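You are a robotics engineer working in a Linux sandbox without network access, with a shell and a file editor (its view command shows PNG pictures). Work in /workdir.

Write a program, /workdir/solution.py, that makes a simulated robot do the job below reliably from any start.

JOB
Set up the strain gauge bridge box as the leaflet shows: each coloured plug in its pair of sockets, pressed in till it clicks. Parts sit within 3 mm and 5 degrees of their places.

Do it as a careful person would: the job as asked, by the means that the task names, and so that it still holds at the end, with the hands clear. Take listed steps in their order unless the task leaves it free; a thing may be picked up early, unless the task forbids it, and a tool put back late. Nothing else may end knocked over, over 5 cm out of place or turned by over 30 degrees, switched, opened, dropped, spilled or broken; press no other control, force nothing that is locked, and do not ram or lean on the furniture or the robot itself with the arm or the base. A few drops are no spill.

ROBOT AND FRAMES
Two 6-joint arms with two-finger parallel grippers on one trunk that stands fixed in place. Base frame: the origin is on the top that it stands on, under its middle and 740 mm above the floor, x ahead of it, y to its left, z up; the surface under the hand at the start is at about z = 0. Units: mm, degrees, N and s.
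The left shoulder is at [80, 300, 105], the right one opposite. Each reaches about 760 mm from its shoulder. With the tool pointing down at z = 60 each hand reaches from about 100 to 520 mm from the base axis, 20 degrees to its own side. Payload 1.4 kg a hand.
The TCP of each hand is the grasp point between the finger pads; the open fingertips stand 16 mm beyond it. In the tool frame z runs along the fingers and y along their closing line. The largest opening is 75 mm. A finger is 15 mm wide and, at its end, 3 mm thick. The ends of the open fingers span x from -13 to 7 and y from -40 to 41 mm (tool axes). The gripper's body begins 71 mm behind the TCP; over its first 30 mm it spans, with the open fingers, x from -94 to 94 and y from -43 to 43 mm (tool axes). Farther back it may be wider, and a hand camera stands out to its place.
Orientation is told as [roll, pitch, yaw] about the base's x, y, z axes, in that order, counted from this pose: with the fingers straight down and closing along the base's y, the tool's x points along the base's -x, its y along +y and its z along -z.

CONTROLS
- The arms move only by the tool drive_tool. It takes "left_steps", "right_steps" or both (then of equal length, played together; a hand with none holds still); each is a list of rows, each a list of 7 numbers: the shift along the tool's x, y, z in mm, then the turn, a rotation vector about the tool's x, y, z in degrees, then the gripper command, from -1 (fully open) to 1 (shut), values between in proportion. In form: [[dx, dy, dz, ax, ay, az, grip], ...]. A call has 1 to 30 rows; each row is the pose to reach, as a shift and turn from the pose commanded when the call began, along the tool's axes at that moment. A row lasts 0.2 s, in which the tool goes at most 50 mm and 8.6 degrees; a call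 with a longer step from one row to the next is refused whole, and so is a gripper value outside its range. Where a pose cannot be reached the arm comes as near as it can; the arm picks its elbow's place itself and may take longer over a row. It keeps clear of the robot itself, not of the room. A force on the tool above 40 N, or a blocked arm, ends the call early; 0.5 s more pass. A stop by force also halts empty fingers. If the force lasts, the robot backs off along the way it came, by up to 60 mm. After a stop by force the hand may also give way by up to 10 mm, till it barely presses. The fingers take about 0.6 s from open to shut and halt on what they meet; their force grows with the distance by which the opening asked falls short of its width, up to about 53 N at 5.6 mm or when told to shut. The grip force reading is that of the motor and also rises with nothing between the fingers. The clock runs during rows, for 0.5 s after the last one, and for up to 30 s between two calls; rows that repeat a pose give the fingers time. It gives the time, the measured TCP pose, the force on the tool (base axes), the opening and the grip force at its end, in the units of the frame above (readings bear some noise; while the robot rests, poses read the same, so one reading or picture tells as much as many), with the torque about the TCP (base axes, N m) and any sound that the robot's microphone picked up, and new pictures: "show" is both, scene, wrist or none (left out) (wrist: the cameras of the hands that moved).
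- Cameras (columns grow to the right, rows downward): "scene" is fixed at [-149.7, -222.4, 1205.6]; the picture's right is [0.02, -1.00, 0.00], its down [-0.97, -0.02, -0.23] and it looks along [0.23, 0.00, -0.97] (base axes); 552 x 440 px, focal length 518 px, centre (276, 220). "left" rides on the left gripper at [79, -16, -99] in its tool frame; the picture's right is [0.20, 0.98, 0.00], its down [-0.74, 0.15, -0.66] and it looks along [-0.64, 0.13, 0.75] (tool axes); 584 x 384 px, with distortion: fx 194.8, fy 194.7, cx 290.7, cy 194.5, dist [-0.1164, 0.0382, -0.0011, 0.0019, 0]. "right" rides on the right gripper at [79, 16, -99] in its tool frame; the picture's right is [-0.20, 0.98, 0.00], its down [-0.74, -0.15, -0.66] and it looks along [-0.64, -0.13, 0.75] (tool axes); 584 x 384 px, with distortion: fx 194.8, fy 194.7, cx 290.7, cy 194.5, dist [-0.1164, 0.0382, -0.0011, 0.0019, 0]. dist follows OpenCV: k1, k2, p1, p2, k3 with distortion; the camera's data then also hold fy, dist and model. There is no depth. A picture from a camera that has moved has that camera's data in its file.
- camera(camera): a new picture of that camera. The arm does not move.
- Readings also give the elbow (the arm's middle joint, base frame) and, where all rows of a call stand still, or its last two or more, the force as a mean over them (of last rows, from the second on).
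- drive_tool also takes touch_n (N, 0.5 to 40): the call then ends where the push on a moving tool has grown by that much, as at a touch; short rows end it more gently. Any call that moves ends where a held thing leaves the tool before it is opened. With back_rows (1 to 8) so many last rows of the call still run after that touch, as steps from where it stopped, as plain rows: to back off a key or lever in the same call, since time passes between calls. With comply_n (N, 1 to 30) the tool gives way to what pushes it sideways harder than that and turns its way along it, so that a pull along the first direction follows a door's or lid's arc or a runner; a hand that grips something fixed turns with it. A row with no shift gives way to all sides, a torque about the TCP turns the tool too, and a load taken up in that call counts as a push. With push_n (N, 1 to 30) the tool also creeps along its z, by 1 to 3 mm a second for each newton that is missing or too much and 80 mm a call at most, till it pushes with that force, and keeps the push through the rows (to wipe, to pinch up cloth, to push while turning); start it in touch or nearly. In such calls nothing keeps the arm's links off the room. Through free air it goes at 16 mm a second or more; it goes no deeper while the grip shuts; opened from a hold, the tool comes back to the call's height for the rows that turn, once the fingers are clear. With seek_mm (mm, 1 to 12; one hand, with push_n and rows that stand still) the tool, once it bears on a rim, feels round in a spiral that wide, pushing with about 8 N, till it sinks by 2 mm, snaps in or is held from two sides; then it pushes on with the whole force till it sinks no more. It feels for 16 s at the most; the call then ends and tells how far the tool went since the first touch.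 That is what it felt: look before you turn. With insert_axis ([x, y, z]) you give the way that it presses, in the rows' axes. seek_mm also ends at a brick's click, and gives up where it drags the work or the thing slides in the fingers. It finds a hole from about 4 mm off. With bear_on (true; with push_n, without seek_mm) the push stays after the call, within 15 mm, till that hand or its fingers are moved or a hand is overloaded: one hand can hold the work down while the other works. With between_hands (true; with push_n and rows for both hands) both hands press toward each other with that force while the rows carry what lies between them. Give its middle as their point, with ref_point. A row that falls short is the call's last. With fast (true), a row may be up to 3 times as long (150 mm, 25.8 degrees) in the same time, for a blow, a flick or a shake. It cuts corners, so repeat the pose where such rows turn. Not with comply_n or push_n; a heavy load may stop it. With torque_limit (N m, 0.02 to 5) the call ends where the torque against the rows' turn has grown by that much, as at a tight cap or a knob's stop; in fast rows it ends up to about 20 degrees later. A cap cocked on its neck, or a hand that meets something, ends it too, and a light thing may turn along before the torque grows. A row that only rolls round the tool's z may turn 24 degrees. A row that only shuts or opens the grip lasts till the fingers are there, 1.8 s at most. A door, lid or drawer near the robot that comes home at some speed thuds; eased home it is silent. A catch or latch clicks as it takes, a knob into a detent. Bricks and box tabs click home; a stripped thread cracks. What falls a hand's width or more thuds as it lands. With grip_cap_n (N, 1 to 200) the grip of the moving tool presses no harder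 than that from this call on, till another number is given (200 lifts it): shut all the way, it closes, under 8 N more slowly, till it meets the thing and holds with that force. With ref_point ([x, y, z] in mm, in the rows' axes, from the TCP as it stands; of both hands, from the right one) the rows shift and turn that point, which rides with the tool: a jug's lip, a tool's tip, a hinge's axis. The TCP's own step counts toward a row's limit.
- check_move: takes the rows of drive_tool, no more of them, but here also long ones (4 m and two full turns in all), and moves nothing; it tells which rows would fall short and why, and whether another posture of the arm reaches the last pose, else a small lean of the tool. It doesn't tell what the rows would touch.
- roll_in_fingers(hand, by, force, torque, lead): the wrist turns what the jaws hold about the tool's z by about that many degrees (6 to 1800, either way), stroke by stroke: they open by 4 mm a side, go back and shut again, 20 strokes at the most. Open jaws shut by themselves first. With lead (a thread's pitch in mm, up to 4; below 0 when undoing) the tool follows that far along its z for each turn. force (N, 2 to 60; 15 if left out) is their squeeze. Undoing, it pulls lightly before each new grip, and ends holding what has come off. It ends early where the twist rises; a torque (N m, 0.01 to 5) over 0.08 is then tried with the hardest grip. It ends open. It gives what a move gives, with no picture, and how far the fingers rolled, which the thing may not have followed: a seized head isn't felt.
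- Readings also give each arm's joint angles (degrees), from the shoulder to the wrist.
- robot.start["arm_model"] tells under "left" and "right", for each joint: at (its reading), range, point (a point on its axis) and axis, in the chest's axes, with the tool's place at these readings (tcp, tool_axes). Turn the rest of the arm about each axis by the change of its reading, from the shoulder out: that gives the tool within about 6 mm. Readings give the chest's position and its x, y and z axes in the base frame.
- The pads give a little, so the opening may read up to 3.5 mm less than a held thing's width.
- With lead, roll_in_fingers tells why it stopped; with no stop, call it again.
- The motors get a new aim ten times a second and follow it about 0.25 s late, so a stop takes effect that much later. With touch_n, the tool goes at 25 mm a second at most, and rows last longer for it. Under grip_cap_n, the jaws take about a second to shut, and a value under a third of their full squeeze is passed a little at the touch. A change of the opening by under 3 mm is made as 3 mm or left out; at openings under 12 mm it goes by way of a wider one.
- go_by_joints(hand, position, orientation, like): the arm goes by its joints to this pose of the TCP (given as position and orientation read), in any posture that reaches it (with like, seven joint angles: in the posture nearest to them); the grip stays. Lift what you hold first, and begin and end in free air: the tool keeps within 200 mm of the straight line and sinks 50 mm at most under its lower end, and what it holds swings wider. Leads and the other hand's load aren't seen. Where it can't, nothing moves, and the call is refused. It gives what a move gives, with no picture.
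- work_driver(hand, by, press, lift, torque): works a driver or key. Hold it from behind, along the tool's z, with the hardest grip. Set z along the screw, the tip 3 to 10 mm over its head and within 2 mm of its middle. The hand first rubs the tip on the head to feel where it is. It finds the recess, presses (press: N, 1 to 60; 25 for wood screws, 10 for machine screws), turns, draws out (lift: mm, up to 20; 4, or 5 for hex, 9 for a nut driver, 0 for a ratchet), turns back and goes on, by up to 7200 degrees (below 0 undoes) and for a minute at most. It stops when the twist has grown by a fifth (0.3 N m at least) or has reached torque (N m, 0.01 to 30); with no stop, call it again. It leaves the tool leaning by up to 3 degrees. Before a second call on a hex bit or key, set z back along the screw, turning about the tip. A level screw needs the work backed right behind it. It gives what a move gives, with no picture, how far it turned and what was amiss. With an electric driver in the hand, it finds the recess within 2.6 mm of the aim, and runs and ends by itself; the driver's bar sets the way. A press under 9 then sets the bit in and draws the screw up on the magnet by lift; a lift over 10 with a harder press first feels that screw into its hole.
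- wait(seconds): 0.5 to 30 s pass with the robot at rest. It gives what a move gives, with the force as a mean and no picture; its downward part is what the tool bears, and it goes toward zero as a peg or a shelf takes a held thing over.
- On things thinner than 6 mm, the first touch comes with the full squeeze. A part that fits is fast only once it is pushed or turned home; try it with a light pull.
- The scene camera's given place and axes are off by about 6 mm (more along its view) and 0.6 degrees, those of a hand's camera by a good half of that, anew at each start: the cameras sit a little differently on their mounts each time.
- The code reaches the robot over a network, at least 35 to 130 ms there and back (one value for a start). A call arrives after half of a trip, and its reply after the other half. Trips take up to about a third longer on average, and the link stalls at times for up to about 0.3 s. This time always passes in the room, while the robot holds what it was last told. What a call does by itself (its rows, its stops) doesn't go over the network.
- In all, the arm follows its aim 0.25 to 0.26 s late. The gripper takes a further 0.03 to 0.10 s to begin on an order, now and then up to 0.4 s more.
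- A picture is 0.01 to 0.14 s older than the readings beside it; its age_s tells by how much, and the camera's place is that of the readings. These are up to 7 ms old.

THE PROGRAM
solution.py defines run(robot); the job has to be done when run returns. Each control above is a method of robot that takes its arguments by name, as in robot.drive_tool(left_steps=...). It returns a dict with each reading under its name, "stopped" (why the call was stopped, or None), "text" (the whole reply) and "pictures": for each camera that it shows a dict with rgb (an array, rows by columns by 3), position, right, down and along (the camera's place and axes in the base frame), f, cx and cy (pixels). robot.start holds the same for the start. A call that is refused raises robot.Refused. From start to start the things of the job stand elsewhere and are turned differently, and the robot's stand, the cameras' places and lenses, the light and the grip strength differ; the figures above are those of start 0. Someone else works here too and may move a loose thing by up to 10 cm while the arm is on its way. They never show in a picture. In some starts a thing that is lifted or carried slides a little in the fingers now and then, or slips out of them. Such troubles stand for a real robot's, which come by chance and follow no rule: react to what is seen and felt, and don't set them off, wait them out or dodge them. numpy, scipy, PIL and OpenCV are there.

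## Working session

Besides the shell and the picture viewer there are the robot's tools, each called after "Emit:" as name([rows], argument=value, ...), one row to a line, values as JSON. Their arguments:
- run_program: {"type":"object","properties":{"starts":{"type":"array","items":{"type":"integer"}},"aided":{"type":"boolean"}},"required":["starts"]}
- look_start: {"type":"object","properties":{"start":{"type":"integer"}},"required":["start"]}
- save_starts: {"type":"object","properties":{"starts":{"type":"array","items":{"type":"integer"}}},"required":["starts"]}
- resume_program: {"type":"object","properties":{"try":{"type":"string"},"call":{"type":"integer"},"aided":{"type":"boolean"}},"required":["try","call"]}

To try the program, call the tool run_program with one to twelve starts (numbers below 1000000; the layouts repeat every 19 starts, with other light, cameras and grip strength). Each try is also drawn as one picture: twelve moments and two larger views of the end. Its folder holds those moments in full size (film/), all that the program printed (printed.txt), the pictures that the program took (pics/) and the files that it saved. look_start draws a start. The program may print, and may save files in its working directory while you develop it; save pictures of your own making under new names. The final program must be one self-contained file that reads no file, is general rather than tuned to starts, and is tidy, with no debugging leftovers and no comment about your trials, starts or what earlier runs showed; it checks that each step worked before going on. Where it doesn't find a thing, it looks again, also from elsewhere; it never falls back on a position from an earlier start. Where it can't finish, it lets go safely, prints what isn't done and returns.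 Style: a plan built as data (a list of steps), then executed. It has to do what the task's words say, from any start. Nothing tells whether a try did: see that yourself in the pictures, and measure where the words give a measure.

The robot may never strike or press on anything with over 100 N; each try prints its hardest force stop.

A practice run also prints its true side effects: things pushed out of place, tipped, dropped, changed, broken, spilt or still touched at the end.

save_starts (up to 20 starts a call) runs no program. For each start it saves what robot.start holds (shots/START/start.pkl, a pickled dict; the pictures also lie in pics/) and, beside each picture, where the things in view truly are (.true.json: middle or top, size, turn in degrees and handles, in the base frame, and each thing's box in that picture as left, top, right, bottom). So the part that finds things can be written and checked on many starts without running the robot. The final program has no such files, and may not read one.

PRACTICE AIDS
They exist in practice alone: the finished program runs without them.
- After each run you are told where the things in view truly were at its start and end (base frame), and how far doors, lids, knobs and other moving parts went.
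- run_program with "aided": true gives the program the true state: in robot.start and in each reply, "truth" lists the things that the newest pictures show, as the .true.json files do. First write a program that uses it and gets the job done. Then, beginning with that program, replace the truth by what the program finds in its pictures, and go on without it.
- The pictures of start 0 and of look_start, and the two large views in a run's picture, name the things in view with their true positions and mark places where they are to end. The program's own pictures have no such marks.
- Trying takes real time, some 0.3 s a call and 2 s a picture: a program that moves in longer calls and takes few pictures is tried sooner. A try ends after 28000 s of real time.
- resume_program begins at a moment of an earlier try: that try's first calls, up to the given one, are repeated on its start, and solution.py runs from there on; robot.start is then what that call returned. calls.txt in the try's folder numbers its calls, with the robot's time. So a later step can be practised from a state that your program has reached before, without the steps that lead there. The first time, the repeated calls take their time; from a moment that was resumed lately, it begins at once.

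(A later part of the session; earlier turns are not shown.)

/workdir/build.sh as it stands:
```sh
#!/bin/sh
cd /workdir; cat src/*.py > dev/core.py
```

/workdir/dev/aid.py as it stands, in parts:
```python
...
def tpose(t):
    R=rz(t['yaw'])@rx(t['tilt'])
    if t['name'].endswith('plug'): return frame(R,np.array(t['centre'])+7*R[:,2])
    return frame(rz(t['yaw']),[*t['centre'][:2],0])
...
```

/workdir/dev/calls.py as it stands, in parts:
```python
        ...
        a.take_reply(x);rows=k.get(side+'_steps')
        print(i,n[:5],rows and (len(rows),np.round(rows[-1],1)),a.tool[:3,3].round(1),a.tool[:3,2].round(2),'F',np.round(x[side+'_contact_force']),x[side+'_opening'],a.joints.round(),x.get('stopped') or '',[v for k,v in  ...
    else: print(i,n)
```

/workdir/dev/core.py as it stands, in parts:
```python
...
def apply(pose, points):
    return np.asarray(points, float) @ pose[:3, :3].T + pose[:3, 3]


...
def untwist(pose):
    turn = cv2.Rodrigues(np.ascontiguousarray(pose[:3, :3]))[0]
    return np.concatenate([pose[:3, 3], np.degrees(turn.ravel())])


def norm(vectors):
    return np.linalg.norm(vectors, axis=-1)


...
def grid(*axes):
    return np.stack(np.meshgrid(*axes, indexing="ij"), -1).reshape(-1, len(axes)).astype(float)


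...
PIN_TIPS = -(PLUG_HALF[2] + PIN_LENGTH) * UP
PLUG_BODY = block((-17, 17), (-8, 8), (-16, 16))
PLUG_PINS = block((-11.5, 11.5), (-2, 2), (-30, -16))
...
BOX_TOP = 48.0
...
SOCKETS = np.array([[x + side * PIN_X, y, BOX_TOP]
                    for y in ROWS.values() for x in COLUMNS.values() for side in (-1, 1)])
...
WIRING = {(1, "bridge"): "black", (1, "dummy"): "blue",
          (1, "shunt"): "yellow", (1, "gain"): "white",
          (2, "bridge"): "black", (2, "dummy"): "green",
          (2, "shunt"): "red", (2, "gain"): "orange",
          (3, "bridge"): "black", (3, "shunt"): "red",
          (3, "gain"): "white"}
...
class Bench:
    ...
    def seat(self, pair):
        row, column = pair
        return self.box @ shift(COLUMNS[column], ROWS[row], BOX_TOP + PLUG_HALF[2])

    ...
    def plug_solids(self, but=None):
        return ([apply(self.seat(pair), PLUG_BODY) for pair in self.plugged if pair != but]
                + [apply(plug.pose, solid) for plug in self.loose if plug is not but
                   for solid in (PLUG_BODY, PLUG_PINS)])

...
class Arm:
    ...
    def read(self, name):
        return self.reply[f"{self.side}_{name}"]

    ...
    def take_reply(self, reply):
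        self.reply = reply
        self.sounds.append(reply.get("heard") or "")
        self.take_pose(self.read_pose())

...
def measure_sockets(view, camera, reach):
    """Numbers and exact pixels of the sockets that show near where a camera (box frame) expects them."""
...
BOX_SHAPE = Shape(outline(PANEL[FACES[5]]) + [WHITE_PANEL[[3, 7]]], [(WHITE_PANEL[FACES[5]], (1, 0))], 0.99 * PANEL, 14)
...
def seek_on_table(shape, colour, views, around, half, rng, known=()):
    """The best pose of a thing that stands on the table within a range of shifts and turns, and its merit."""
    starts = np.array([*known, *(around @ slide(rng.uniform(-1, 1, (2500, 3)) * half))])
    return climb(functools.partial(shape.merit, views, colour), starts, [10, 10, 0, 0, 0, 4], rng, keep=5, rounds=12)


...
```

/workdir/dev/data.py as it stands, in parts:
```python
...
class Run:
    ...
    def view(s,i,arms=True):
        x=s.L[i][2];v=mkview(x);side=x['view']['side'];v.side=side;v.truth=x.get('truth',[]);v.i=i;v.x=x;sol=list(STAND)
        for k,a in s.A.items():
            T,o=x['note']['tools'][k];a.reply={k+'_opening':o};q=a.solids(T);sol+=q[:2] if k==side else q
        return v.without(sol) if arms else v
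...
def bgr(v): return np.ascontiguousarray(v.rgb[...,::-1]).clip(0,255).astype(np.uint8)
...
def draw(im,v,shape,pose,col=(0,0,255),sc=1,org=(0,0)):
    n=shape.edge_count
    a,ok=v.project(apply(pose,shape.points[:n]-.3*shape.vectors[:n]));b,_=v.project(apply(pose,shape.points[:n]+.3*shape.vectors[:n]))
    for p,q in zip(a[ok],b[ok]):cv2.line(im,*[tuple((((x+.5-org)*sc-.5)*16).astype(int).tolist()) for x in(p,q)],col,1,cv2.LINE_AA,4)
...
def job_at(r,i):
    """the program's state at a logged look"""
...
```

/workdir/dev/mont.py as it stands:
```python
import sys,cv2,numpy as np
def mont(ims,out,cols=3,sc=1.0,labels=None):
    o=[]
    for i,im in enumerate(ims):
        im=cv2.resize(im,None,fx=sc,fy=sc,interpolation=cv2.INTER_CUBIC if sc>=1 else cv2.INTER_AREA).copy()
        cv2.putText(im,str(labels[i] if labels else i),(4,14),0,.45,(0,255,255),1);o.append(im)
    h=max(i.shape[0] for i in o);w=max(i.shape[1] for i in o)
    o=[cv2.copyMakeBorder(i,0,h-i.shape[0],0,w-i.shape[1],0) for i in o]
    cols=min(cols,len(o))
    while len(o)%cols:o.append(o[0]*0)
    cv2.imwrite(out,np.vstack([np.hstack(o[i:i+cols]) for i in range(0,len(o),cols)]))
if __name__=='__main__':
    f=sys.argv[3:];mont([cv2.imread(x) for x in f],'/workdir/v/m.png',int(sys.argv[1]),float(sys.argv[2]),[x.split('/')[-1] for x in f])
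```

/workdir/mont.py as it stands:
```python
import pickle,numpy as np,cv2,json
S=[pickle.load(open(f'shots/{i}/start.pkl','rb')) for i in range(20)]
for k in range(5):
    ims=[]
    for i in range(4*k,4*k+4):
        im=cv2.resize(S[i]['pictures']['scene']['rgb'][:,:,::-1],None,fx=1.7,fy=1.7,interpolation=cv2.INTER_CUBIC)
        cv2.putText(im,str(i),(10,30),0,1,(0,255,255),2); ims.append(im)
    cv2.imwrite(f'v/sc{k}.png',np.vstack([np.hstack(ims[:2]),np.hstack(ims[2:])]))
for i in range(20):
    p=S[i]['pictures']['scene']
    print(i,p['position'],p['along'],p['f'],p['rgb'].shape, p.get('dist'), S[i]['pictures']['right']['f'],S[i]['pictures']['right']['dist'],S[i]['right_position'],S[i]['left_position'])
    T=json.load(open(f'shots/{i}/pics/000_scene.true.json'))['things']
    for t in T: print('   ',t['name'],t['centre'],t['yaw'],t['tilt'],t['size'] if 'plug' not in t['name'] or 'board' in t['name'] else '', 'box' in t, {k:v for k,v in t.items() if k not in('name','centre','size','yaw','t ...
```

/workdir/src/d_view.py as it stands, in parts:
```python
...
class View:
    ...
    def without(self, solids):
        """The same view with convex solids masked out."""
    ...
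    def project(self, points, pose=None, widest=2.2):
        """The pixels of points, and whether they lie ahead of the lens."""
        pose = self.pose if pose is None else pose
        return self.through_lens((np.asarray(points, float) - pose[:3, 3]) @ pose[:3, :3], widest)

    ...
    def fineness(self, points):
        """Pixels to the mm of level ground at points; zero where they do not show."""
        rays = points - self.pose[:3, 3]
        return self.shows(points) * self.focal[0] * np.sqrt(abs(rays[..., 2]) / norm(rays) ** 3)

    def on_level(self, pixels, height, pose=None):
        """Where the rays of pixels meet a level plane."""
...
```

```bash
cd /workdir && ./build.sh && printf "import sys;sys.path.insert(0,'/workdir/dev')\nfrom t2 import run\n" > solution.py; cat sm tr; cat > /tmp/memlog.sh <<'EOF'
#!/bin/bash
while true; do echo "$(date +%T) $(free -m | awk '/Mem/{print $3}') $(ps -eo rss --sort=-rss | sed -n 2p)"; sleep 10; done >> /tmp/mem.log
EOF
chmod +x /tmp/memlog.sh; setsid nohup /tmp/memlog.sh >/dev/null 2>&1 &
```

```text
#!/bin/sh
python3 /workdir/dev/sum.py $1 | sed 's/ is not where it was/ lost/g; s/the arm would meet the robot.s body; short by/BODY/g; s/ mm and [0-9.]* degrees)//g; s/<<[0-9]* dropped>>//g; s/<<[0-9]* The bridge box is set up.>>/DONE/; /^$/d' | cut -c1-${2:-1200}
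#!/bin/bash
# ./tr run from to [exclude-regex]
awk -v a=$2 -v b=$3 '{n=substr($1,2)+0; if(n>=a&&n<=b||$1!~/^\[/)print}' runs/$1/trace.txt | grep -v -E "${4:-XXXX}" | cut -c1-170
```

Emit:
run_program(starts=[100,103,104,106,109], aided=true)

```text
start 100: the program ran to its end; ended at 1163 s after 800 calls; force stops 0; side effects: none; picture: runs/029_start100/film.png
truly, at the start (base frame, mm): bridge box middle [299.0, -240.0, 24.0], turned -86.0 degrees; black link plug middle [312.0, -46.0, 31.0], turned -90.0 degrees; blue dummy plug middle [286.0, -463.0, 31.0], turned -99.0 degrees; yellow shunt plug middle [121.0, -143.0, 8.0], turned 15.0 degrees; white gain plug middle [253.0, 85.0, 11.0], turned 50.0 degrees; black link plug middle [379.0, -456.0, 14.0], turned 130.0 degrees; green dummy plug middle [506.0, 27.0, 8.0], turned -87.0 degrees; red shunt plug middle [185.0, -176.0, 8.0], turned -26.0 degrees; orange gain plug middle [312.0, 26.0, 31.0], turned -90.0 degrees; black link plug middle [427.0, 3.0, 12.0], turned 128.0 degrees; red shunt plug middle [275.0, -534.0, 31.0], turned -99.0 degrees; white gain plug middle [231.0, -584.0, 11.0], turned 124.0 degrees; leaflet middle [558.0, -283.0, 133.0], turned -82.0 degrees; resistor board middle [278.0, -498.0, 11.0], turned -99.0 degrees; plug board middle [310.0, -10.0, 11.0], turned -90.0 degrees
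truly, at the end (base frame, mm): bridge box middle [299.0, -240.0, 24.0], turned -86.0 degrees; black link plug middle [327.0, -153.0, 57.0], turned -86.0 degrees; blue dummy plug middle [331.0, -209.0, 57.0], turned -86.0 degrees; yellow shunt plug middle [334.0, -265.0, 57.0], turned -86.0 degrees; white gain plug middle [338.0, -321.0, 58.0], turned -86.0 degrees; black link plug middle [243.0, -159.0, 58.0], turned -86.0 degrees; green dummy plug middle [289.0, -213.0, 58.0], turned -86.0 degrees; red shunt plug middle [251.0, -271.0, 57.0], turned -86.0 degrees; orange gain plug middle [296.0, -324.0, 57.0], turned -86.0 degrees; black link plug middle [285.0, -156.0, 57.0], turned -86.0 degrees; red shunt plug middle [293.0, -268.0, 57.0], turned -86.0 degrees; white gain plug middle [255.0, -327.0, 57.0], turned -86.0 degrees; resistor board middle [278.0, -498.0, 11.0], turned -99.0 degrees; leaflet middle [558.0, -283.0, 133.0], turned -82.0 degrees; plug board middle [310.0, -10.0, 11.0], turned -90.0 degrees

start 103: the program ran to its end; ended at 1017 s after 687 calls; force stops 0; side effects: none; picture: runs/029_start103/film.png
truly, at the start (base frame, mm): bridge box middle [285.0, -155.0, 24.0], turned -90.0 degrees; black link plug middle [306.0, 57.0, 31.0], turned -94.0 degrees; blue dummy plug middle [312.0, -364.0, 31.0], turned -90.0 degrees; yellow shunt plug middle [147.0, -85.0, 8.0], turned -168.0 degrees; white gain plug middle [380.0, -2.0, 12.0], turned -147.0 degrees; black link plug middle [413.0, -224.0, 8.0], turned -88.0 degrees; green dummy plug middle [186.0, 107.0, 11.0], turned 70.0 degrees; red shunt plug middle [155.0, -290.0, 8.0], turned -130.0 degrees; orange gain plug middle [311.0, 129.0, 31.0], turned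 -94.0 degrees; black link plug middle [408.0, -100.0, 8.0], turned 102.0 degrees; red shunt plug middle [312.0, -436.0, 31.0], turned -90.0 degrees; white gain plug middle [217.0, -307.0, 10.0], turned 10.0 degrees; resistor board middle [310.0, -400.0, 11.0], turned -90.0 degrees; leaflet middle [556.0, -158.0, 133.0], turned -89.0 degrees; plug board middle [307.0, 93.0, 11.0], turned -94.0 degrees
truly, at the end (base frame, mm): bridge box middle [285.0, -155.0, 24.0], turned -90.0 degrees; black link plug middle [277.0, -71.0, 57.0], turned -90.0 degrees; blue dummy plug middle [319.0, -127.0, 57.0], turned -90.0 degrees; yellow shunt plug middle [319.0, -183.0, 57.0], turned -90.0 degrees; white gain plug middle [235.0, -239.0, 58.0], turned 90.0 degrees; black link plug middle [319.0, -71.0, 57.0], turned -90.0 degrees; green dummy plug middle [277.0, -126.0, 57.0], turned 90.0 degrees; red shunt plug middle [235.0, -183.0, 57.0], turned -90.0 degrees; orange gain plug middle [277.0, -239.0, 57.0], turned -90.0 degrees; black link plug middle [235.0, -71.0, 57.0], turned 90.0 degrees; red shunt plug middle [277.0, -183.0, 57.0], turned -90.0 degrees; white gain plug middle [319.0, -240.0, 57.0], turned -90.0 degrees; resistor board middle [310.0, -400.0, 11.0], turned -90.0 degrees; plug board middle [306.0, 93.0, 11.0], turned -94.0 degrees; leaflet middle [556.0, -158.0, 133.0], turned -89.0 degrees

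start 104: the program ran to its end; ended at 1026 s after 790 calls; force stops 1, the hardest at 40 N; side effects: none; picture: runs/029_start104/film.png
truly, at the start (base frame, mm): bridge box middle [285.0, -155.0, 24.0], turned -90.0 degrees; black link plug middle [312.0, 54.0, 31.0], turned -90.0 degrees; blue dummy plug middle [312.0, -364.0, 31.0], turned -90.0 degrees; yellow shunt plug middle [203.0, 90.0, 14.0], turned 126.0 degrees; white gain plug middle [417.0, -99.0, 8.0], turned 115.0 degrees; black link plug middle [409.0, -260.0, 8.0], turned 127.0 degrees; green dummy plug middle [180.0, -210.0, 8.0], turned 176.0 degrees; red shunt plug middle [301.0, -495.0, 11.0], turned 158.0 degrees; orange gain plug middle [312.0, 126.0, 31.0], turned -90.0 degrees; black link plug middle [152.0, -12.0, 8.0], turned -141.0 degrees; red shunt plug middle [312.0, -436.0, 31.0], turned -90.0 degrees; white gain plug middle [165.0, -303.0, 8.0], turned 4.0 degrees; resistor board middle [310.0, -400.0, 11.0], turned -90.0 degrees; leaflet middle [563.0, -146.0, 133.0], turned -92.0 degrees; plug board middle [310.0, 90.0, 11.0], turned -90.0 degrees
truly, at the end (base frame, mm): bridge box middle [285.0, -155.0, 24.0], turned -90.0 degrees; black link plug middle [277.0, -71.0, 57.0], turned -90.0 degrees; blue dummy plug middle [319.0, -127.0, 57.0], turned 90.0 degrees; yellow shunt plug middle [319.0, -183.0, 57.0], turned -90.0 degrees; white gain plug middle [319.0, -239.0, 57.0], turned -90.0 degrees; black link plug middle [235.0, -71.0, 57.0], turned 90.0 degrees; green dummy plug middle [277.0, -126.0, 57.0], turned 90.0 degrees; red shunt plug middle [235.0, -183.0, 57.0], turned -90.0 degrees; orange gain plug middle [277.0, -239.0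, 57.0], turned -90.0 degrees; black link plug middle [319.0, -70.0, 57.0], turned 90.0 degrees; red shunt plug middle [277.0, -183.0, 58.0], turned -90.0 degrees; white gain plug middle [235.0, -239.0, 57.0], turned -90.0 degrees; resistor board middle [309.0, -400.0, 11.0], turned -90.0 degrees; plug board middle [309.0, 90.0, 11.0], turned -90.0 degrees; leaflet middle [563.0, -146.0, 133.0], turned -92.0 degrees

start 106: the program ran to its end; ended at 884 s after 615 calls; force stops 0; side effects: none; picture: runs/029_start106/film.png
truly, at the start (base frame, mm): bridge box middle [270.0, -248.0, 24.0], turned -100.0 degrees; black link plug middle [312.0, -46.0, 31.0], turned -90.0 degrees; blue dummy plug middle [312.0, -464.0, 31.0], turned -90.0 degrees; yellow shunt plug middle [343.0, 36.0, 17.0], turned 90.0 degrees; white gain plug middle [435.0, 24.0, 11.0], turned -147.0 degrees; black link plug middle [128.0, -515.0, 8.0], turned -93.0 degrees; green dummy plug middle [426.0, 114.0, 8.0], turned -30.0 degrees; red shunt plug middle [429.0, -493.0, 12.0], turned 21.0 degrees; orange gain plug middle [312.0, 26.0, 31.0], turned -89.0 degrees; black link plug middle [234.0, 135.0, 8.0], turned 20.0 degrees; red shunt plug middle [312.0, -536.0, 31.0], turned -90.0 degrees; white gain plug middle [306.0, -644.0, 8.0], turned -69.0 degrees; leaflet middle [586.0, -286.0, 133.0], turned -94.0 degrees; resistor board middle [310.0, -500.0, 11.0], turned -90.0 degrees; plug board middle [310.0, -10.0, 11.0], turned -90.0 degrees
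truly, at the end (base frame, mm): bridge box middle [270.0, -248.0, 24.0], turned -100.0 degrees; black link plug middle [318.0, -171.0, 57.0], turned -100.0 degrees; blue dummy plug middle [308.0, -227.0, 57.0], turned -100.0 degrees; yellow shunt plug middle [298.0, -282.0, 57.0], turned 80.0 degrees; white gain plug middle [289.0, -337.0, 57.0], turned -100.0 degrees; black link plug middle [235.0, -157.0, 57.0], turned 80.0 degrees; green dummy plug middle [267.0, -219.0, 57.0], turned -100.0 degrees; red shunt plug middle [216.0, -268.0, 57.0], turned -100.0 degrees; orange gain plug middle [247.0, -329.0, 57.0], turned -100.0 degrees; black link plug middle [277.0, -164.0, 57.0], turned 80.0 degrees; red shunt plug middle [257.0, -275.0, 57.0], turned -100.0 degrees; white gain plug middle [206.0, -323.0, 57.0], turned -100.0 degrees; resistor board middle [311.0, -500.0, 11.0], turned -90.0 degrees; plug board middle [309.0, -9.0, 11.0], turned -91.0 degrees; leaflet middle [586.0, -286.0, 133.0], turned -94.0 degrees

start 109: the program ran to its end; ended at 1190 s after 771 calls; force stops 0; side effects: none; picture: runs/029_start109/film.png
truly, at the start (base frame, mm): bridge box middle [294.0, -208.0, 24.0], turned -94.0 degrees; black link plug middle [326.0, 8.0, 31.0], turned -90.0 degrees; blue dummy plug middle [299.0, -411.0, 31.0], turned -92.0 degrees; yellow shunt plug middle [145.0, -169.0, 8.0], turned -41.0 degrees; white gain plug middle [424.0, -52.0, 8.0], turned 70.0 degrees; black link plug middle [384.0, -388.0, 14.0], turned 68.0 degrees; green dummy plug middle [144.0, -19.0, 8.0], turned 44.0 degrees; red shunt plug middle [409.0, -479.0, 13.0], turned 121.0 degrees; orange gain plug middle [326.0, 80.0, 31.0], turned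 -90.0 degrees; black link plug middle [258.0, 196.0, 8.0], turned 45.0 degrees; red shunt plug middle [296.0, -483.0, 31.0], turned -92.0 degrees; white gain plug middle [338.0, -619.0, 8.0], turned -121.0 degrees; leaflet middle [578.0, -231.0, 133.0], turned -96.0 degrees; resistor board middle [295.0, -447.0, 11.0], turned -92.0 degrees; plug board middle [324.0, 44.0, 11.0], turned -90.0 degrees
truly, at the end (base frame, mm): bridge box middle [294.0, -208.0, 24.0], turned -94.0 degrees; black link plug middle [291.0, -124.0, 57.0], turned -94.0 degrees; blue dummy plug middle [329.0, -183.0, 57.0], turned -94.0 degrees; yellow shunt plug middle [326.0, -239.0, 58.0], turned -94.0 degrees; white gain plug middle [322.0, -295.0, 57.0], turned -94.0 degrees; black link plug middle [249.0, -121.0, 57.0], turned 86.0 degrees; green dummy plug middle [288.0, -180.0, 57.0], turned -94.0 degrees; red shunt plug middle [242.0, -233.0, 57.0], turned -94.0 degrees; orange gain plug middle [280.0, -292.0, 57.0], turned -94.0 degrees; black link plug middle [333.0, -127.0, 58.0], turned 86.0 degrees; red shunt plug middle [284.0, -236.0, 58.0], turned -94.0 degrees; white gain plug middle [238.0, -289.0, 57.0], turned -94.0 degrees; resistor board middle [295.0, -447.0, 11.0], turned -92.0 degrees; plug board middle [323.0, 44.0, 11.0], turned -90.0 degrees; leaflet middle [578.0, -231.0, 133.0], turned -96.0 degrees
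```

```bash
cd /workdir && cp dev/core.py solution.py; ./sm 029 1800; sort -k3 -n /tmp/mem.log | tail -1
```

```text
029_start100 cal3.2/3.5 S11@106 bla:rW>! blu:rW>! yel:lN <<170 the yellow plug lost>> S9@218 yel:lNH>! whi:lNH>! bla:lNH>! gre:lN_ gre:lNH>! red:rW>! ora:rW>! bla:rN_ bla:lNH>x@553! red:lL_ red:lNH>! whi:rN_ whi:lNH>x@717x@727x@735x@745x@752x@763 <<764 the plug may have slid in the fingers>>(INSPECT@766)>! DONE sim 1163 real 1436 cpu 148 
029_start103 cal3.6/3.4 S11@102 bla:rNH>! blu:rW>! yel:lNH>! whi:rN <<216 the white plug lost>> S8@251 whi:rN_ <<276 BODY 9.0>>_ whi:lNH>! bla:lW>! gre:lNH>! red:rW>! ora:rW>! bla:rNH>! red:rN_ red:lNH>! whi:lNH>!(push@674)- DONE sim 1017 real 1253 cpu 150 
029_start104 cal3.1/2.6 S11@108 bla:lNH>! blu:rW>x@183! yel:lNH>! whi:rN <<256 BODY 8.0>> whi:rN_ whi:lNH>! bla:lW>! gre:rL_ gre:lNH>! red:rW>! ora:rW>x@500! bla:rNH>x@554! red:rN_ red:lNH>! whi:rN <<654 BODY 7.0>> whi:rN_ whi:lNH>! DONE sim 1026 real 1271 cpu 129 
029_start106 cal8.0/3.1 cal2.9/3.1 S11@100 bla:rW>! blu:rW>! yel:lNH>! whi:lNH>! bla:lNH>! gre:lNH>! red:rW>! ora:rW>! bla:rN_ bla:lNH>! red:rN_ red:lNH>! whi:rN_ whi:lNH>! DONE sim 884 real 1108 cpu 103 
029_start109 cal3.7/3.8 S11@107 bla:lNH>! blu:rW>! yel:lNH>! whi:lNH>! bla:rW>! gre:lN <<313 the green plug lost>> S6@346 gre:rN_ gre:lNH>! red:rW>! ora:rW>! bla:rN_ bla:lNH>! red:rN_ red:lN <<576 the held thing left the tool; the commanded pose is now the measured one>> S2@604 red:lNH> <<638 the box lost>> S1@666>! whi:rN_ whi:lNH>! DONE sim 1190 real 1478 cpu 166 whi0.67 
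sort: cannot read: /tmp/mem.log: No such file or directory
```

View /workdir/runs/028_start106/film.png

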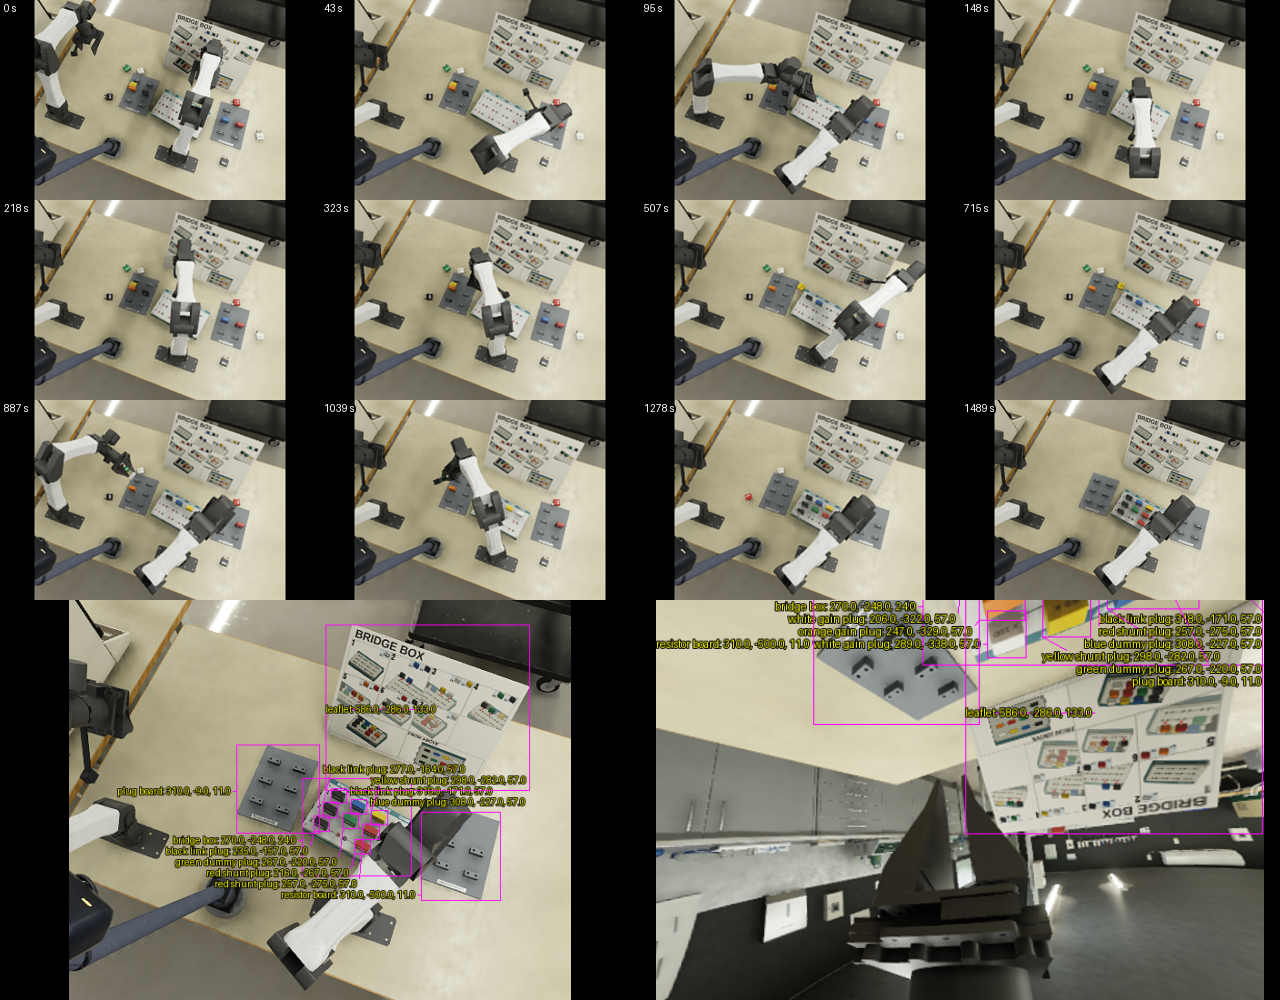

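```bash
cd /workdir && ./tr 029_start100 690 785 | cut -c1-150; echo; ./tr 029_start109 628 670 'seek|consider' | cut -c1-150
```

```text
[691 1031s]   refit held 0.58 [ 0.3  0.1  0.  -0.9  0.   0. ] err [-0.8 -1.4 -0.2] tilt -1 yaw -1
[691 1031s] hand_over left [279.   2. 124.] 0.0
[693 1036s]   refit held 0.73 [ 0.4  0.5  0.2 -1.   0.   0. ] err [-1.3 -2.  -0.1] tilt -1 yaw 1
[697 1041s]   refit hand 0.41 [-1.5 -0.8  0.5 -0.2 -0.1  0.2] err [ 0.5 -0.9 -0.5] tilt -1 yaw 0
[700 1043s]   refit hand 0.35 [-1.9 -0.8  0.1  0.2 -0.3 -0.3] err [ 0.9 -1.  -0.1] tilt -1 yaw -0
[702 1046s]   opening 15.2
[706 1048s]   refit meas 0.32 [ 1.5  0.2 -1.3  0.1 -1.8 -0. ] err [ 0.1 -0.2  1.4] tilt -2 yaw -1
[707 1053s] plug_in right (3, 'gain') [0. 0. 0.] 52 [-0.6  0.  18.8]
[709 1056s]   refit held 0.23 [ 0.1  0.3  0.4  0.   2.3 -0.1] err [-0.6 -0.8  0.1] tilt -0 yaw 0
[709 1056s]   seek white 0.95 [-2.5  0.6 -0.1]
[709 1056s]   box [-1.1 -0.5] [-1.2  0.5 -0. ]
[711 1058s]   refit held 0.19 [ 0.3  0.2  0.2  0.   1.7 -0.1] err [-1.  -0.9  1.1] tilt -1 yaw 0
[711 1058s]   box [0. 0.] [-1.2  0.5 -0. ]
[717 1064s]   press [5, 11] False [ 1.4  0.4 12.2]
[719 1065s]   refit held 0.20 [-0.1  0.1  0.4  0.1  0.2  0. ] err [-0.8 -1.   0.8] tilt 0 yaw 0
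[719 1065s]   box [0. 0.] [-1.2  0.5 -0. ]
[727 1073s]   press [5, 11] False [ 1.3 -0.1 12.9]
[729 1074s]   refit held 0.17 [ 0.  -0.1  0.3  0.1  0.  -0.2] err [-1.5 -0.4  1.1] tilt -3 yaw -0
[729 1074s]   box [0. 0.] [-1.2  0.5 -0. ]
[735 1080s]   press [5, 11] False [ 1.1 -0.4 12.7]
[737 1081s]   refit held 0.13 [ 0.  -0.1  0.3  0.1  0.  -0.1] err [-1.  -0.6  0.9] tilt -3 yaw -0
[737 1081s]   box [0. 0.] [-1.2  0.5 -0. ]
[745 1088s]   press [5, 11] False [ 0.9 -0.4 12.7]
[747 1090s]   refit held 0.14 [-0.1 -0.1  0.4  0.1  0.2 -0. ] err [-0.5 -0.9  1. ] tilt -3 yaw 0
[747 1090s]   box [0. 0.] [-1.2  0.5 -0. ]
[752 1094s]   press [5, 11] False [-0.  -1.8 12.8]
[754 1096s]   refit held 0.17 [-0.2 -0.1  0.4  0.1 -0.  -0.1] err [-1.3 -0.5  0.7] tilt -3 yaw 0
[754 1096s]   box [0. 0.] [-1.2  0.5 -0. ]
[763 1104s]   press [5, 11] False [ 1.  -1.3 12.9]
[764 1106s] PRINT plug white into gain 3: the plug may have slid in the fingers
[766 1108s] inspect_held
[770 1114s]   refit meas 0.47 [-0.4 -0.1  0.8  0.   1.4  0. ] err [-0.3  0.6  0.2] tilt -1 yaw -0
[771 1118s] plug_in right (3, 'gain') [0. 0. 0.] 52 [-0.6  0.  18. ]
[773 1122s]   refit held 0.26 [-0.   0.2  0.2  0.1  1.  -0. ] err [ 1.  -1.2  0.1] tilt 0 yaw 0
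[773 1122s]   seek white 1.04 [-0.5  1.1  0. ]
[773 1122s]   box [0.2 0.4] [-1.  1. -0.]
[775 1123s]   refit held 0.24 [ 0.2  0.2 -0.  -0.   1.  -0. ] err [-0.6 -1.4  0.6] tilt 1 yaw 0
[775 1123s]   box [0. 0.] [-1.  1. -0.]
[780 1128s]   press [5, 11] False [ 2.6 -0.9  5.4]
[783 1131s] heard snap
[783 1131s]   press [15, 19, 23, 27] True [ 2.6 -1.6 -2.3]

[631 965s]   opening 15.3
[635 967s]   refit meas 0.71 [ 0.4 -0.   0.8  0.  -1.1  0. ] err [-0.4 -0.8 -0.2] tilt -1 yaw 0
[636 972s] plug_in right (3, 'shunt') [0. 0. 0.] 52 [-0.4  0.  16.2]
[638 975s]   refit held 0.64 [-0.8  0.1 -0.6 -0.   0.5 -0. ] err [ 0.3 -0.4 -0.5] tilt 1 yaw 0
[638 975s] PRINT plug red into shunt 3: the box is not where it was
[641 982s] survey
[666 1048s] surveyed 1 []
[666 1048s] plug_in right (3, 'shunt') [0. 0. 0.] 52 [ 0.2 -0.  16.8]
[668 1054s]   refit held 0.64 [-0.7  0.1 -0.7 -0.1  0.4 -0.1] err [-0.7 -0.4  0.3] tilt -1 yaw -0
[668 1054s]   box [-4.   1.1] [ 0.9  0.4 -0. ]
[670 1056s]   refit held 0.63 [-0.6  0.  -0.7 -0.1  0.8 -0. ] err [-0.6 -0.7  0. ] tilt -1 yaw -0
[670 1056s]   box [-0.3  0.1] [ 0.6  0.5 -0. ]
```

```bash
cd /workdir && cat dev/aid.py; cat dev/log.py; head -c 400 runs/028_start106/pics/0{10,12}*.json 2>/dev/null; ls runs/028_start106/pics | wc -l;  ls runs/028_start106/pics | head -12; head -30 runs/028_start106/calls.txt | tr '\n' ';'
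```

```text
from core import *
import core,pickle
from log import Log
np.set_printoptions(precision=2,suppress=True,linewidth=200)
def tpose(t):
    R=rz(t['yaw'])@rx(t['tilt'])
    if t['name'].endswith('plug'): return frame(R,np.array(t['centre'])+7*R[:,2])
    return frame(rz(t['yaw']),[*t['centre'][:2],0])
def tbox(truth): return tpose([t for t in truth if t['name']=='bridge box'][0])
_look=Arm.look
def look(self):
    v=_look(self)
    if hasattr(self.robot,'L'): self.robot.L[-1][2]['view']=dict(side=self.side,pose=v.pose,tool=self.tool,opening=self.read('opening'),joints=self.joints,creep=0,errors=self.errors.copy(),held=self.plug and (self.plug.colour,self.grasp.tool,self.grasp.width))
    return v
Arm.look=look
def load(run):
    L=pickle.load(open(f'/workdir/runs/{run}/log.pkl','rb'))
    for x in L:
        for p in x[2].get('pictures',{}).values():
            if isinstance(p['rgb'],str):p['rgb']=f'/workdir/runs/{run}/'+p['rgb']
    return L
def pic(p): return dict(p,rgb=cv2.imdecode(np.fromfile(p['rgb'],np.uint8),1)) if isinstance(p['rgb'],str) else p
def mkview(r):
    d=r['view'];return View(pic(r['pictures'][d['side']]),d['pose'],d.get('tc',180*TABLE_TINT)).without([apply(d['tool'],s) for s in gripper_solids(d['opening'])])
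BB={'N':TOOL_DOWN@rz(90),'W':TOOL_DOWN,'L':rx(90)@TOOL_DOWN};WD={'N':34,'W':16,'L':46}
def GG(k,ang,flip,p): return frame(BB[k]@ry(ang)@rz(180*flip),p)@shift(0,0,-11)
def wire(im,v,solid,col,sc,org=(0,0)):
    px,_=v.project(solid);px=(px+.5-org)*sc
    for f in FACES: cv2.polylines(im,[(px[f]*16).astype(np.int32)],True,col,1,cv2.LINE_AA,4)
def crop(v,p,half=(70,50),sc=4):
    c=v.project(p)[0].round().astype(int);o=c-half
    im=cv2.warpAffine(v.rgb[...,::-1].clip(0,255).astype(np.uint8),np.float32([[sc,0,(-o[0]+.5)*sc-.5],[0,sc,(-o[1]+.5)*sc-.5]]),(half[0]*2*sc,half[1]*2*sc),flags=cv2.INTER_CUBIC);return im,o
BODY_=block((-17,17),(-8,8),(-16,16))
PLAN_=[(c,(r,k)) for r,cs in((1,'black blue yellow white'),(2,'black green red orange'),(3,'black - red white')) for c,k in zip(cs.split(),COLUMNS) if c!='-']
import pickle,time,cv2,numpy as np
class Log:
    """Wraps the robot and keeps every call and reply."""
    def __init__(s,robot): s.r=robot;s.start=robot.start;s.Refused=robot.Refused;s.L=[('start',{},robot.start)];s.tag='';s.f=open('trace.txt','w');s.time=0;s.truth=robot.start.get('truth');s.t0=time.time()
    def __getattr__(s,n):
        f=getattr(s.r,n)
        def g(**k):
            t=time.time();r=f(**k);r2=dict(r);r2['real']=time.time()-t;r2['tag']=s.tag
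            r2['pictures']={c:dict(p,rgb=cv2.imencode('.png',np.asarray(p['rgb'],np.uint8))[1]) for c,p in r.get('pictures',{}).items()}
            for c,p in r2['pictures'].items(): p['rgb'].tofile(f'im{len(s.L)}{c}.bin');p['rgb']=f'im{len(s.L)}{c}.bin'
            s.L.append((n,k,r2));s.time=r.get('time',s.time);s.truth=r.get('truth',s.truth)
            if r.get('heard'): s.say('heard',r['heard'])
            return r
        return g
    def say(s,*a): print(f'[{len(s.L)-1} {s.time:.0f}s]',*a,file=s.f,flush=True)
    def save(s): s.say('real',round(time.time()-s.t0),'cpu',round(time.process_time()));pickle.dump(s.L,open('log.pkl','wb'))
428
000_left.json
000_left.png
000_right.json
000_right.png
000_scene.json
000_scene.png
009_right.json
009_right.png
013_right.json
013_right.png
017_right.json
017_right.png
1 0.9 s go_by_joints;2 2.1 s drive_tool;3 4.1 s drive_tool;4 4.8 s go_by_joints;5 6.0 s drive_tool;6 7.6 s drive_tool;7 9.8 s drive_tool;8 9.8 s camera;9 14.7 s drive_tool;10 16.0 s drive_tool;11 16.1 s camera;12 20.9 s drive_tool;13 24.9 s drive_tool;14 24.9 s camera;15 26.9 s drive_tool;16 27.0 s camera;17 30.7 s drive_tool;18 30.8 s camera;19 35.6 s drive_tool;20 35.6 s camera;21 40.5 s drive_tool;22 43.0 s drive_tool;23 43.1 s camera;24 47.2 s drive_tool;25 47.3 s camera;26 50.1 s drive_tool;27 50.2 s camera;28 54.5 s drive_tool;29 54.6 s camera;30 59.4 s drive_tool;
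```

```bash
cd /workdir && cat > dev/miss.py <<'EOF'
from data import *
r=Run(sys.argv[1]);side=sys.argv[2];a0,a1=map(int,sys.argv[3:5]);pair=(int(sys.argv[5]),sys.argv[6])
j=job_at(r,a0);a=[x for x in j.arms if x.side==side][0];seat=j.bench.seat(pair)
for i in range(a0,a1+1):
    n,k,x=r.L[i]
    if n=='drive_tool':
        a.take_reply(x);p=apply(inv(seat)@a.held_pose,PIN_TIPS)-PIN_TIPS
        if p[2]<30:print(i,p.round(1),untwist(inv(seat)@a.held_pose)[3:].round(1),(seat[:3,:3].T@a.read('contact_force')).round(),a.read('opening'))
    elif n=='camera':
        t=[t for t in x.get('truth',[]) if WIRING[pair] in t['name'] and norm(np.subtract(t['centre'],seat[:3,3])[:2])<20];b=[t for t in x['truth'] if 'box' in t['name']]
        if t and b:
            ts=tpose(b[0])@inv(j.bench.box)@seat;print('   cam',i,apply(inv(ts),t[0]['centre']).round(1),t[0]['tilt'],t[0]['yaw'],b[0]['centre'],b[0]['yaw'])
EOF
./py dev/miss.py 029_start100 right 709 783 3 gain | cut -c1-120
```

```text
   cam 709 [-0.3  0.  45. ] 3 -86.0 [299.0, -240.0, 24.0] -86.0
710 [ 0.6 -1.4 22. ] [ 0.2 -1.6  0.2] [1. 2. 2.] 15.2
   cam 711 [-1.3 -0.9 16. ] 1 -86.0 [299.0, -240.0, 24.0] -86.0
712 [ 0.2 -2.3 18. ] [ 0.2 -1.5  0.2] [-1.  1.  1.] 15.2
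713 [-0.5 -2.1 17. ] [-0.2 -1.6 -0.4] [ 2. -1.  1.] 15.2
714 [-0.6 -0.8 17.5] [-0.3 -1.8  0.1] [-1. -1. -2.] 15.2
715 [-0.2  1.4 13.5] [ 0.1 -1.9  0.1] [ 0. -1.  2.] 15.2
716 [ 0.8  0.8 12.8] [ 0.4 -1.9  0.3] [ 0.  3. 11.] 15.2
717 [ 1.2  0.5 12.1] [ 0.8 -2.   0.1] [-2. -2. 14.] 15.2
718 [-1.3 -2.2 22.7] [-0.  -1.5 -0. ] [-1. -3. -3.] 15.2
   cam 719 [-3.4 -1.7 17. ] 1 -86.0 [299.0, -240.0, 24.0] -86.0
720 [ 0.7 -1.9 20.5] [ 0.4 -0.6 -0. ] [-1. -0.  1.] 15.2
721 [-0.6 -2.2 16.8] [-0.3 -0.1 -0.1] [2. 0. 0.] 15.2
722 [-2.1 -0.8 15.9] [-0.3  0.   0. ] [3. 2. 2.] 15.2
723 [-2.  -1.2 15.9] [-0.3 -0.1 -0.1] [ 0.  0. -1.] 15.2
724 [-1.6 -1.1 17.3] [ 0.1 -0.4 -0.1] [1. 0. 0.] 15.2
725 [-1.2 -0.  13.7] [ 0.4 -0.5 -0. ] [-0. -1.  3.] 15.2
726 [-0.7 -0.6 12.7] [ 0.5 -0.5  0.3] [-1. -2.  7.] 15.2
727 [ 0.1 -0.7 12.5] [ 0.5 -0.5  0.2] [-2.  0. 14.] 15.2
728 [-1.6 -1.3 22.8] [0.1 0.  0. ] [-2. -2. -1.] 15.2
   cam 729 [-3.3 -0.7 17. ] 3 -86.0 [299.0, -240.0, 24.0] -86.0
730 [-1.3 -0.6 20.4] [ 0.3 -0.1  0.1] [-0. -0.  1.] 15.2
731 [-2.4 -1.5 17.7] [ 0.  -0.1  0. ] [ 1. -1.  1.] 15.2
732 [-2.6 -0.3 17.2] [ 0.  -0.1  0. ] [0. 0. 0.] 15.2
733 [-2.6 -0.1 13.4] [ 0.1 -0.1  0. ] [1. 2. 7.] 14.8
734 [-1.6 -0.3 13. ] [ 0.2 -0.3  0.3] [ 1.  0. 10.] 14.8
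735 [-1.2 -0.6 12.4] [ 0.4 -0.3  0.2] [-1. -0. 14.] 14.8
736 [-2.1 -0.4 22. ] [0.1 0.1 0. ] [-2. -2. -2.] 14.8
   cam 737 [-3.3  0.2 16. ] 3 -86.0 [299.0, -240.0, 24.0] -86.0
738 [-1.6 -1.4 18.6] [ 0.   0.1 -0. ] [0. 2. 2.] 14.8
739 [-2.3 -3.6 18.2] [-0.1  0.1  0. ] [ 0.  1. -2.] 14.8
740 [-2.  -3.4 17.6] [-0.1 -0.   0. ] [2. 1. 1.] 14.8
741 [-2.5 -3.2 17.3] [-0.1  0.1 -0.1] [ 0. -0. -0.] 14.8
742 [-2.  -2.4 17.4] [ 0.1 -0.  -0.2] [ 1.  0. -0.] 14.8
743 [-2.2 -2.2 13.6] [ 0.2 -0.  -0.1] [1. 1. 5.] 14.8
744 [-1.5 -2.6 13. ] [ 0.3 -0.2 -0. ] [ 1.  1. 10.] 14.8
745 [-0.9 -2.7 12.4] [ 0.2 -0.4 -0. ] [-1. -1. 14.] 14.8
746 [-2.5 -3.  22. ] [0.1 0.  0.1] [ 1. -0. -2.] 14.8
   cam 747 [-3.5 -2.7 16. ] 3 -86.0 [299.0, -240.0, 24.0] -86.0
748 [-2.2 -0.3 19.5] [ 0.4 -0.1 -0. ] [ 1. -1.  1.] 14.8
749 [-3.3  0.6 17.4] [ 0.1 -0.2  0.1] [ 1. -1.  0.] 14.8
750 [-3.6 -0.1 13.4] [-0.1 -0.2  0. ] [1. 0. 6.] 14.8
751 [-3.1 -0.7 13. ] [ 0.4 -0.5  0.2] [-1. -3.  7.] 14.8
752 [-2.6 -1.  12.4] [ 0.4 -0.6  0.3] [-0. -1. 16.] 14.8
753 [-2.7 -2.3 22.1] [0.1 0.  0.2] [-1. -2. -2.] 14.8
   cam 754 [-4.4 -1.7 16. ] 3 -86.0 [299.0, -240.0, 24.0] -86.0
755 [-2.1  0.7 19.9] [0.4 0.  0.1] [-1. -2. -1.] 14.8
756 [-1.9  0.8 16. ] [-0.3  0.2  0. ] [3. 2. 2.] 14.8
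757 [-2.6  2.7 16.2] [-0.4  0.2  0. ] [-1. -0. -1.] 14.8
758 [-2.4  3.1 16.9] [-0.1  0.1 -0. ] [ 1.  0. -1.] 14.8
759 [-2.3  3.5 18.4] [ 0.4 -0.1 -0. ] [1. 1. 0.] 14.8
760 [-2.3  2.4 18. ] [ 0.  -0.1 -0. ] [ 0. -1. -1.] 14.8
761 [-2.5  2.4 13.3] [ 0.  -0.1 -0.1] [1. 0. 5.] 14.8
762 [-1.5  2.3 12.8] [ 0.4 -0.4  0. ] [-0.  1. 10.] 14.8
763 [-1.1  1.6 12.5] [ 0.5 -0.3  0.3] [-1. -2. 15.] 14.8
   cam 773 [ 0.6 -2.  45. ] 1 -86.0 [299.0, -240.0, 24.0] -86.0
774 [ 2.7 -2.  24.9] [ 0.1 -2.   0. ] [1. 1. 1.] 14.8
   cam 775 [ 0.6 -2.  19. ] 0 -86.0 [299.0, -240.0, 24.0] -86.0
776 [ 2.1 -1.7 18. ] [ 0.2 -2.   0.1] [1. 1. 2.] 14.8
777 [ 0.6 -0.1 17.4] [ 0.1 -2.4  0. ] [ 1. -1. -2.] 14.8
778 [ 0.   0.3 12.9] [ 0.1 -2.6  0.1] [1. 1. 3.] 14.8
779 [ 2.6 -0.8  8.5] [ 0.1 -2.9  0.2] [-1.  0.  5.] 14.8
780 [ 3.6 -1.1  4.7] [-0.2 -2.9  0.2] [-0.  2.  9.] 14.8
781 [ 3.7 -1.3  2.9] [-0.2 -3.   0.2] [ 1.  1. 15.] 14.8
782 [ 3.6 -1.6  1. ] [-0.1 -3.1  0.1] [ 0. -2. 18.] 14.8
783 [ 3.7 -2.  -3. ] [-0.3 -3.1  0.1] [-0. -1. 19.] 14.8
```

```bash
cd /workdir && ./tr 029_start109 636 672 'consider' | cut -c1-150; grep -E "  box " runs/029_start109/trace.txt | cut -c1-60 | tr '\n' ' '; cat > dev/bx.py <<'EOF'
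from data import *
r=Run('029_start109');ims=[]
for i in (638,668):
    j=job_at(r,i);v=r.view(i);a=j.arms[0]
    v=v.without([apply(a.held_pose,s) for s in(1.05*PLUG_BODY,PLUG_PINS)]).without(j.bench.plug_solids())
    cam=inv(j.bench.box)@v.pose;n,px=measure_sockets(v,cam,6)
    due=v.fineness(apply(j.bench.box,SOCKETS[:,None]+grid((-7,7),(-7,7),[0]))).min(1)>.6
    print(i,n,np.flatnonzero(due),(v.on_level(px,BOX_TOP,cam)-SOCKETS[n]).round(1).tolist() if len(n) else '')
    im=bgr(v);im[v.free==0]//=2;im=cv2.resize(im,None,fx=2,fy=2);draw(im,v,BOX_SHAPE,j.bench.box,sc=2)
    f,m=seek_on_table(BOX_SHAPE,'white',[v],j.bench.box,(110,110,30),j.rng,[j.bench.box]);print(m,untwist(inv(j.bench.box)@f));draw(im,v,BOX_SHAPE,f,(255,0,0),sc=2)
    for p in v.project(apply(j.bench.box,SOCKETS))[0]:cv2.circle(im,tuple((p*2+.5).round().astype(int).tolist()),2,(0,255,0),-1)
    ims.append(im[:520])
cv2.imwrite('v/m.png',np.vstack(ims))
EOF
./py dev/bx.py
```

```text
[636 972s] plug_in right (3, 'shunt') [0. 0. 0.] 52 [-0.4  0.  16.2]
[638 975s]   refit held 0.64 [-0.8  0.1 -0.6 -0.   0.5 -0. ] err [ 0.3 -0.4 -0.5] tilt 1 yaw 0
[638 975s]   seek white 1.24 [-4.3  0.4  0.3]
[638 975s] PRINT plug red into shunt 3: the box is not where it was
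[641 982s] survey
[661 1027s]   seek white 0.92 [1.7 0.1 0.2]
[661 1027s]   seek grey 1.12 [-0.6 -0.6 -0. ]
[661 1027s]   seek grey 1.14 [ 1.6  1.9 -0.2]
[661 1027s]   seek white 1.01 [ 0.8  2.6 -0.2]
[666 1048s] surveyed 1 []
[666 1048s] plug_in right (3, 'shunt') [0. 0. 0.] 52 [ 0.2 -0.  16.8]
[668 1054s]   refit held 0.64 [-0.7  0.1 -0.7 -0.1  0.4 -0.1] err [-0.7 -0.4  0.3] tilt -1 yaw -0
[668 1054s]   seek white 1.26 [-2.4  0.6  0.2]
[668 1054s]   box [-4.   1.1] [ 0.9  0.4 -0. ]
[670 1056s]   refit held 0.63 [-0.6  0.  -0.7 -0.1  0.8 -0. ] err [-0.6 -0.7  0. ] tilt -1 yaw -0
[670 1056s]   box [-0.3  0.1] [ 0.6  0.5 -0. ]
[143 279s]   box [ 0.2 -0. ] [ 1.2 -0.5  0.1] [145 280s]   box [-0.4  0.7] [0.8 0.2 0.1] [172 312s]   box [-0.6  0. ] [0.2 0.2 0.1] [174 314s]   box [-0.1  1.2] [0.1 1.4 0.1] [220 373s]   box [ 0.5 -0.8] [0.6 0.7 0.1] [222 374s]   box [-0.2  0.1] [0.5 0.7 0.1] [267 434s]   box [ 0.3 -0.2] [0.7 0.5 0.1] [269 435s]   box [0.1 0.4] [0.9 1.  0.1] [295 466s]   box [ 0.2 -1.9] [ 1.1 -1.   0.1] [297 468s]   box [-1.  1.] [0.1 0.  0.1] [406 648s]   box [-0.6 -0.1] [-0.6 -0.1  0.1] [408 650s]   box [0.7 0.7] [0.1 0.6 0.1] [432 679s]   box [0.4 0. ] [0.5 0.6 0.1] [434 680s]   box [0.1 0.1] [0.5 0.7 0.1] [461 714s]   box [ 0.6 -0.6] [1.1 0.1 0.1] [463 715s]   box [-0.1  0.5] [1.  0.6 0.1] [524 799s]   box [-0.4 -1. ] [ 0.6 -0.4  0.1] [526 801s]   box [-0.6  0.2] [ 0.  -0.2  0.1] [668 1054s]   box [-4.   1.1] [ 0.9  0.4 -0. ] [670 1056s]   box [-0.3  0.1] [ 0.6  0.5 -0. ] [746 1146s]   box [0.4 0.2] [ 1.   0.6 -0. ] [748 1148s]   box [0. 0.] [ 1.   0.6 -0. ] 638 [20] [18 19 20] [[-4.8, 1.0, 0.0]]
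1.251009 [-6.36  1.07  0.    0.    0.    0.32]
668 [19 20] [18 19 20] [[-4.2, 1.0, 0.0], [-4.1, 1.2, 0.0]]
1.2623721 [-7.37  1.28  0.    0.    0.    0.19]
```

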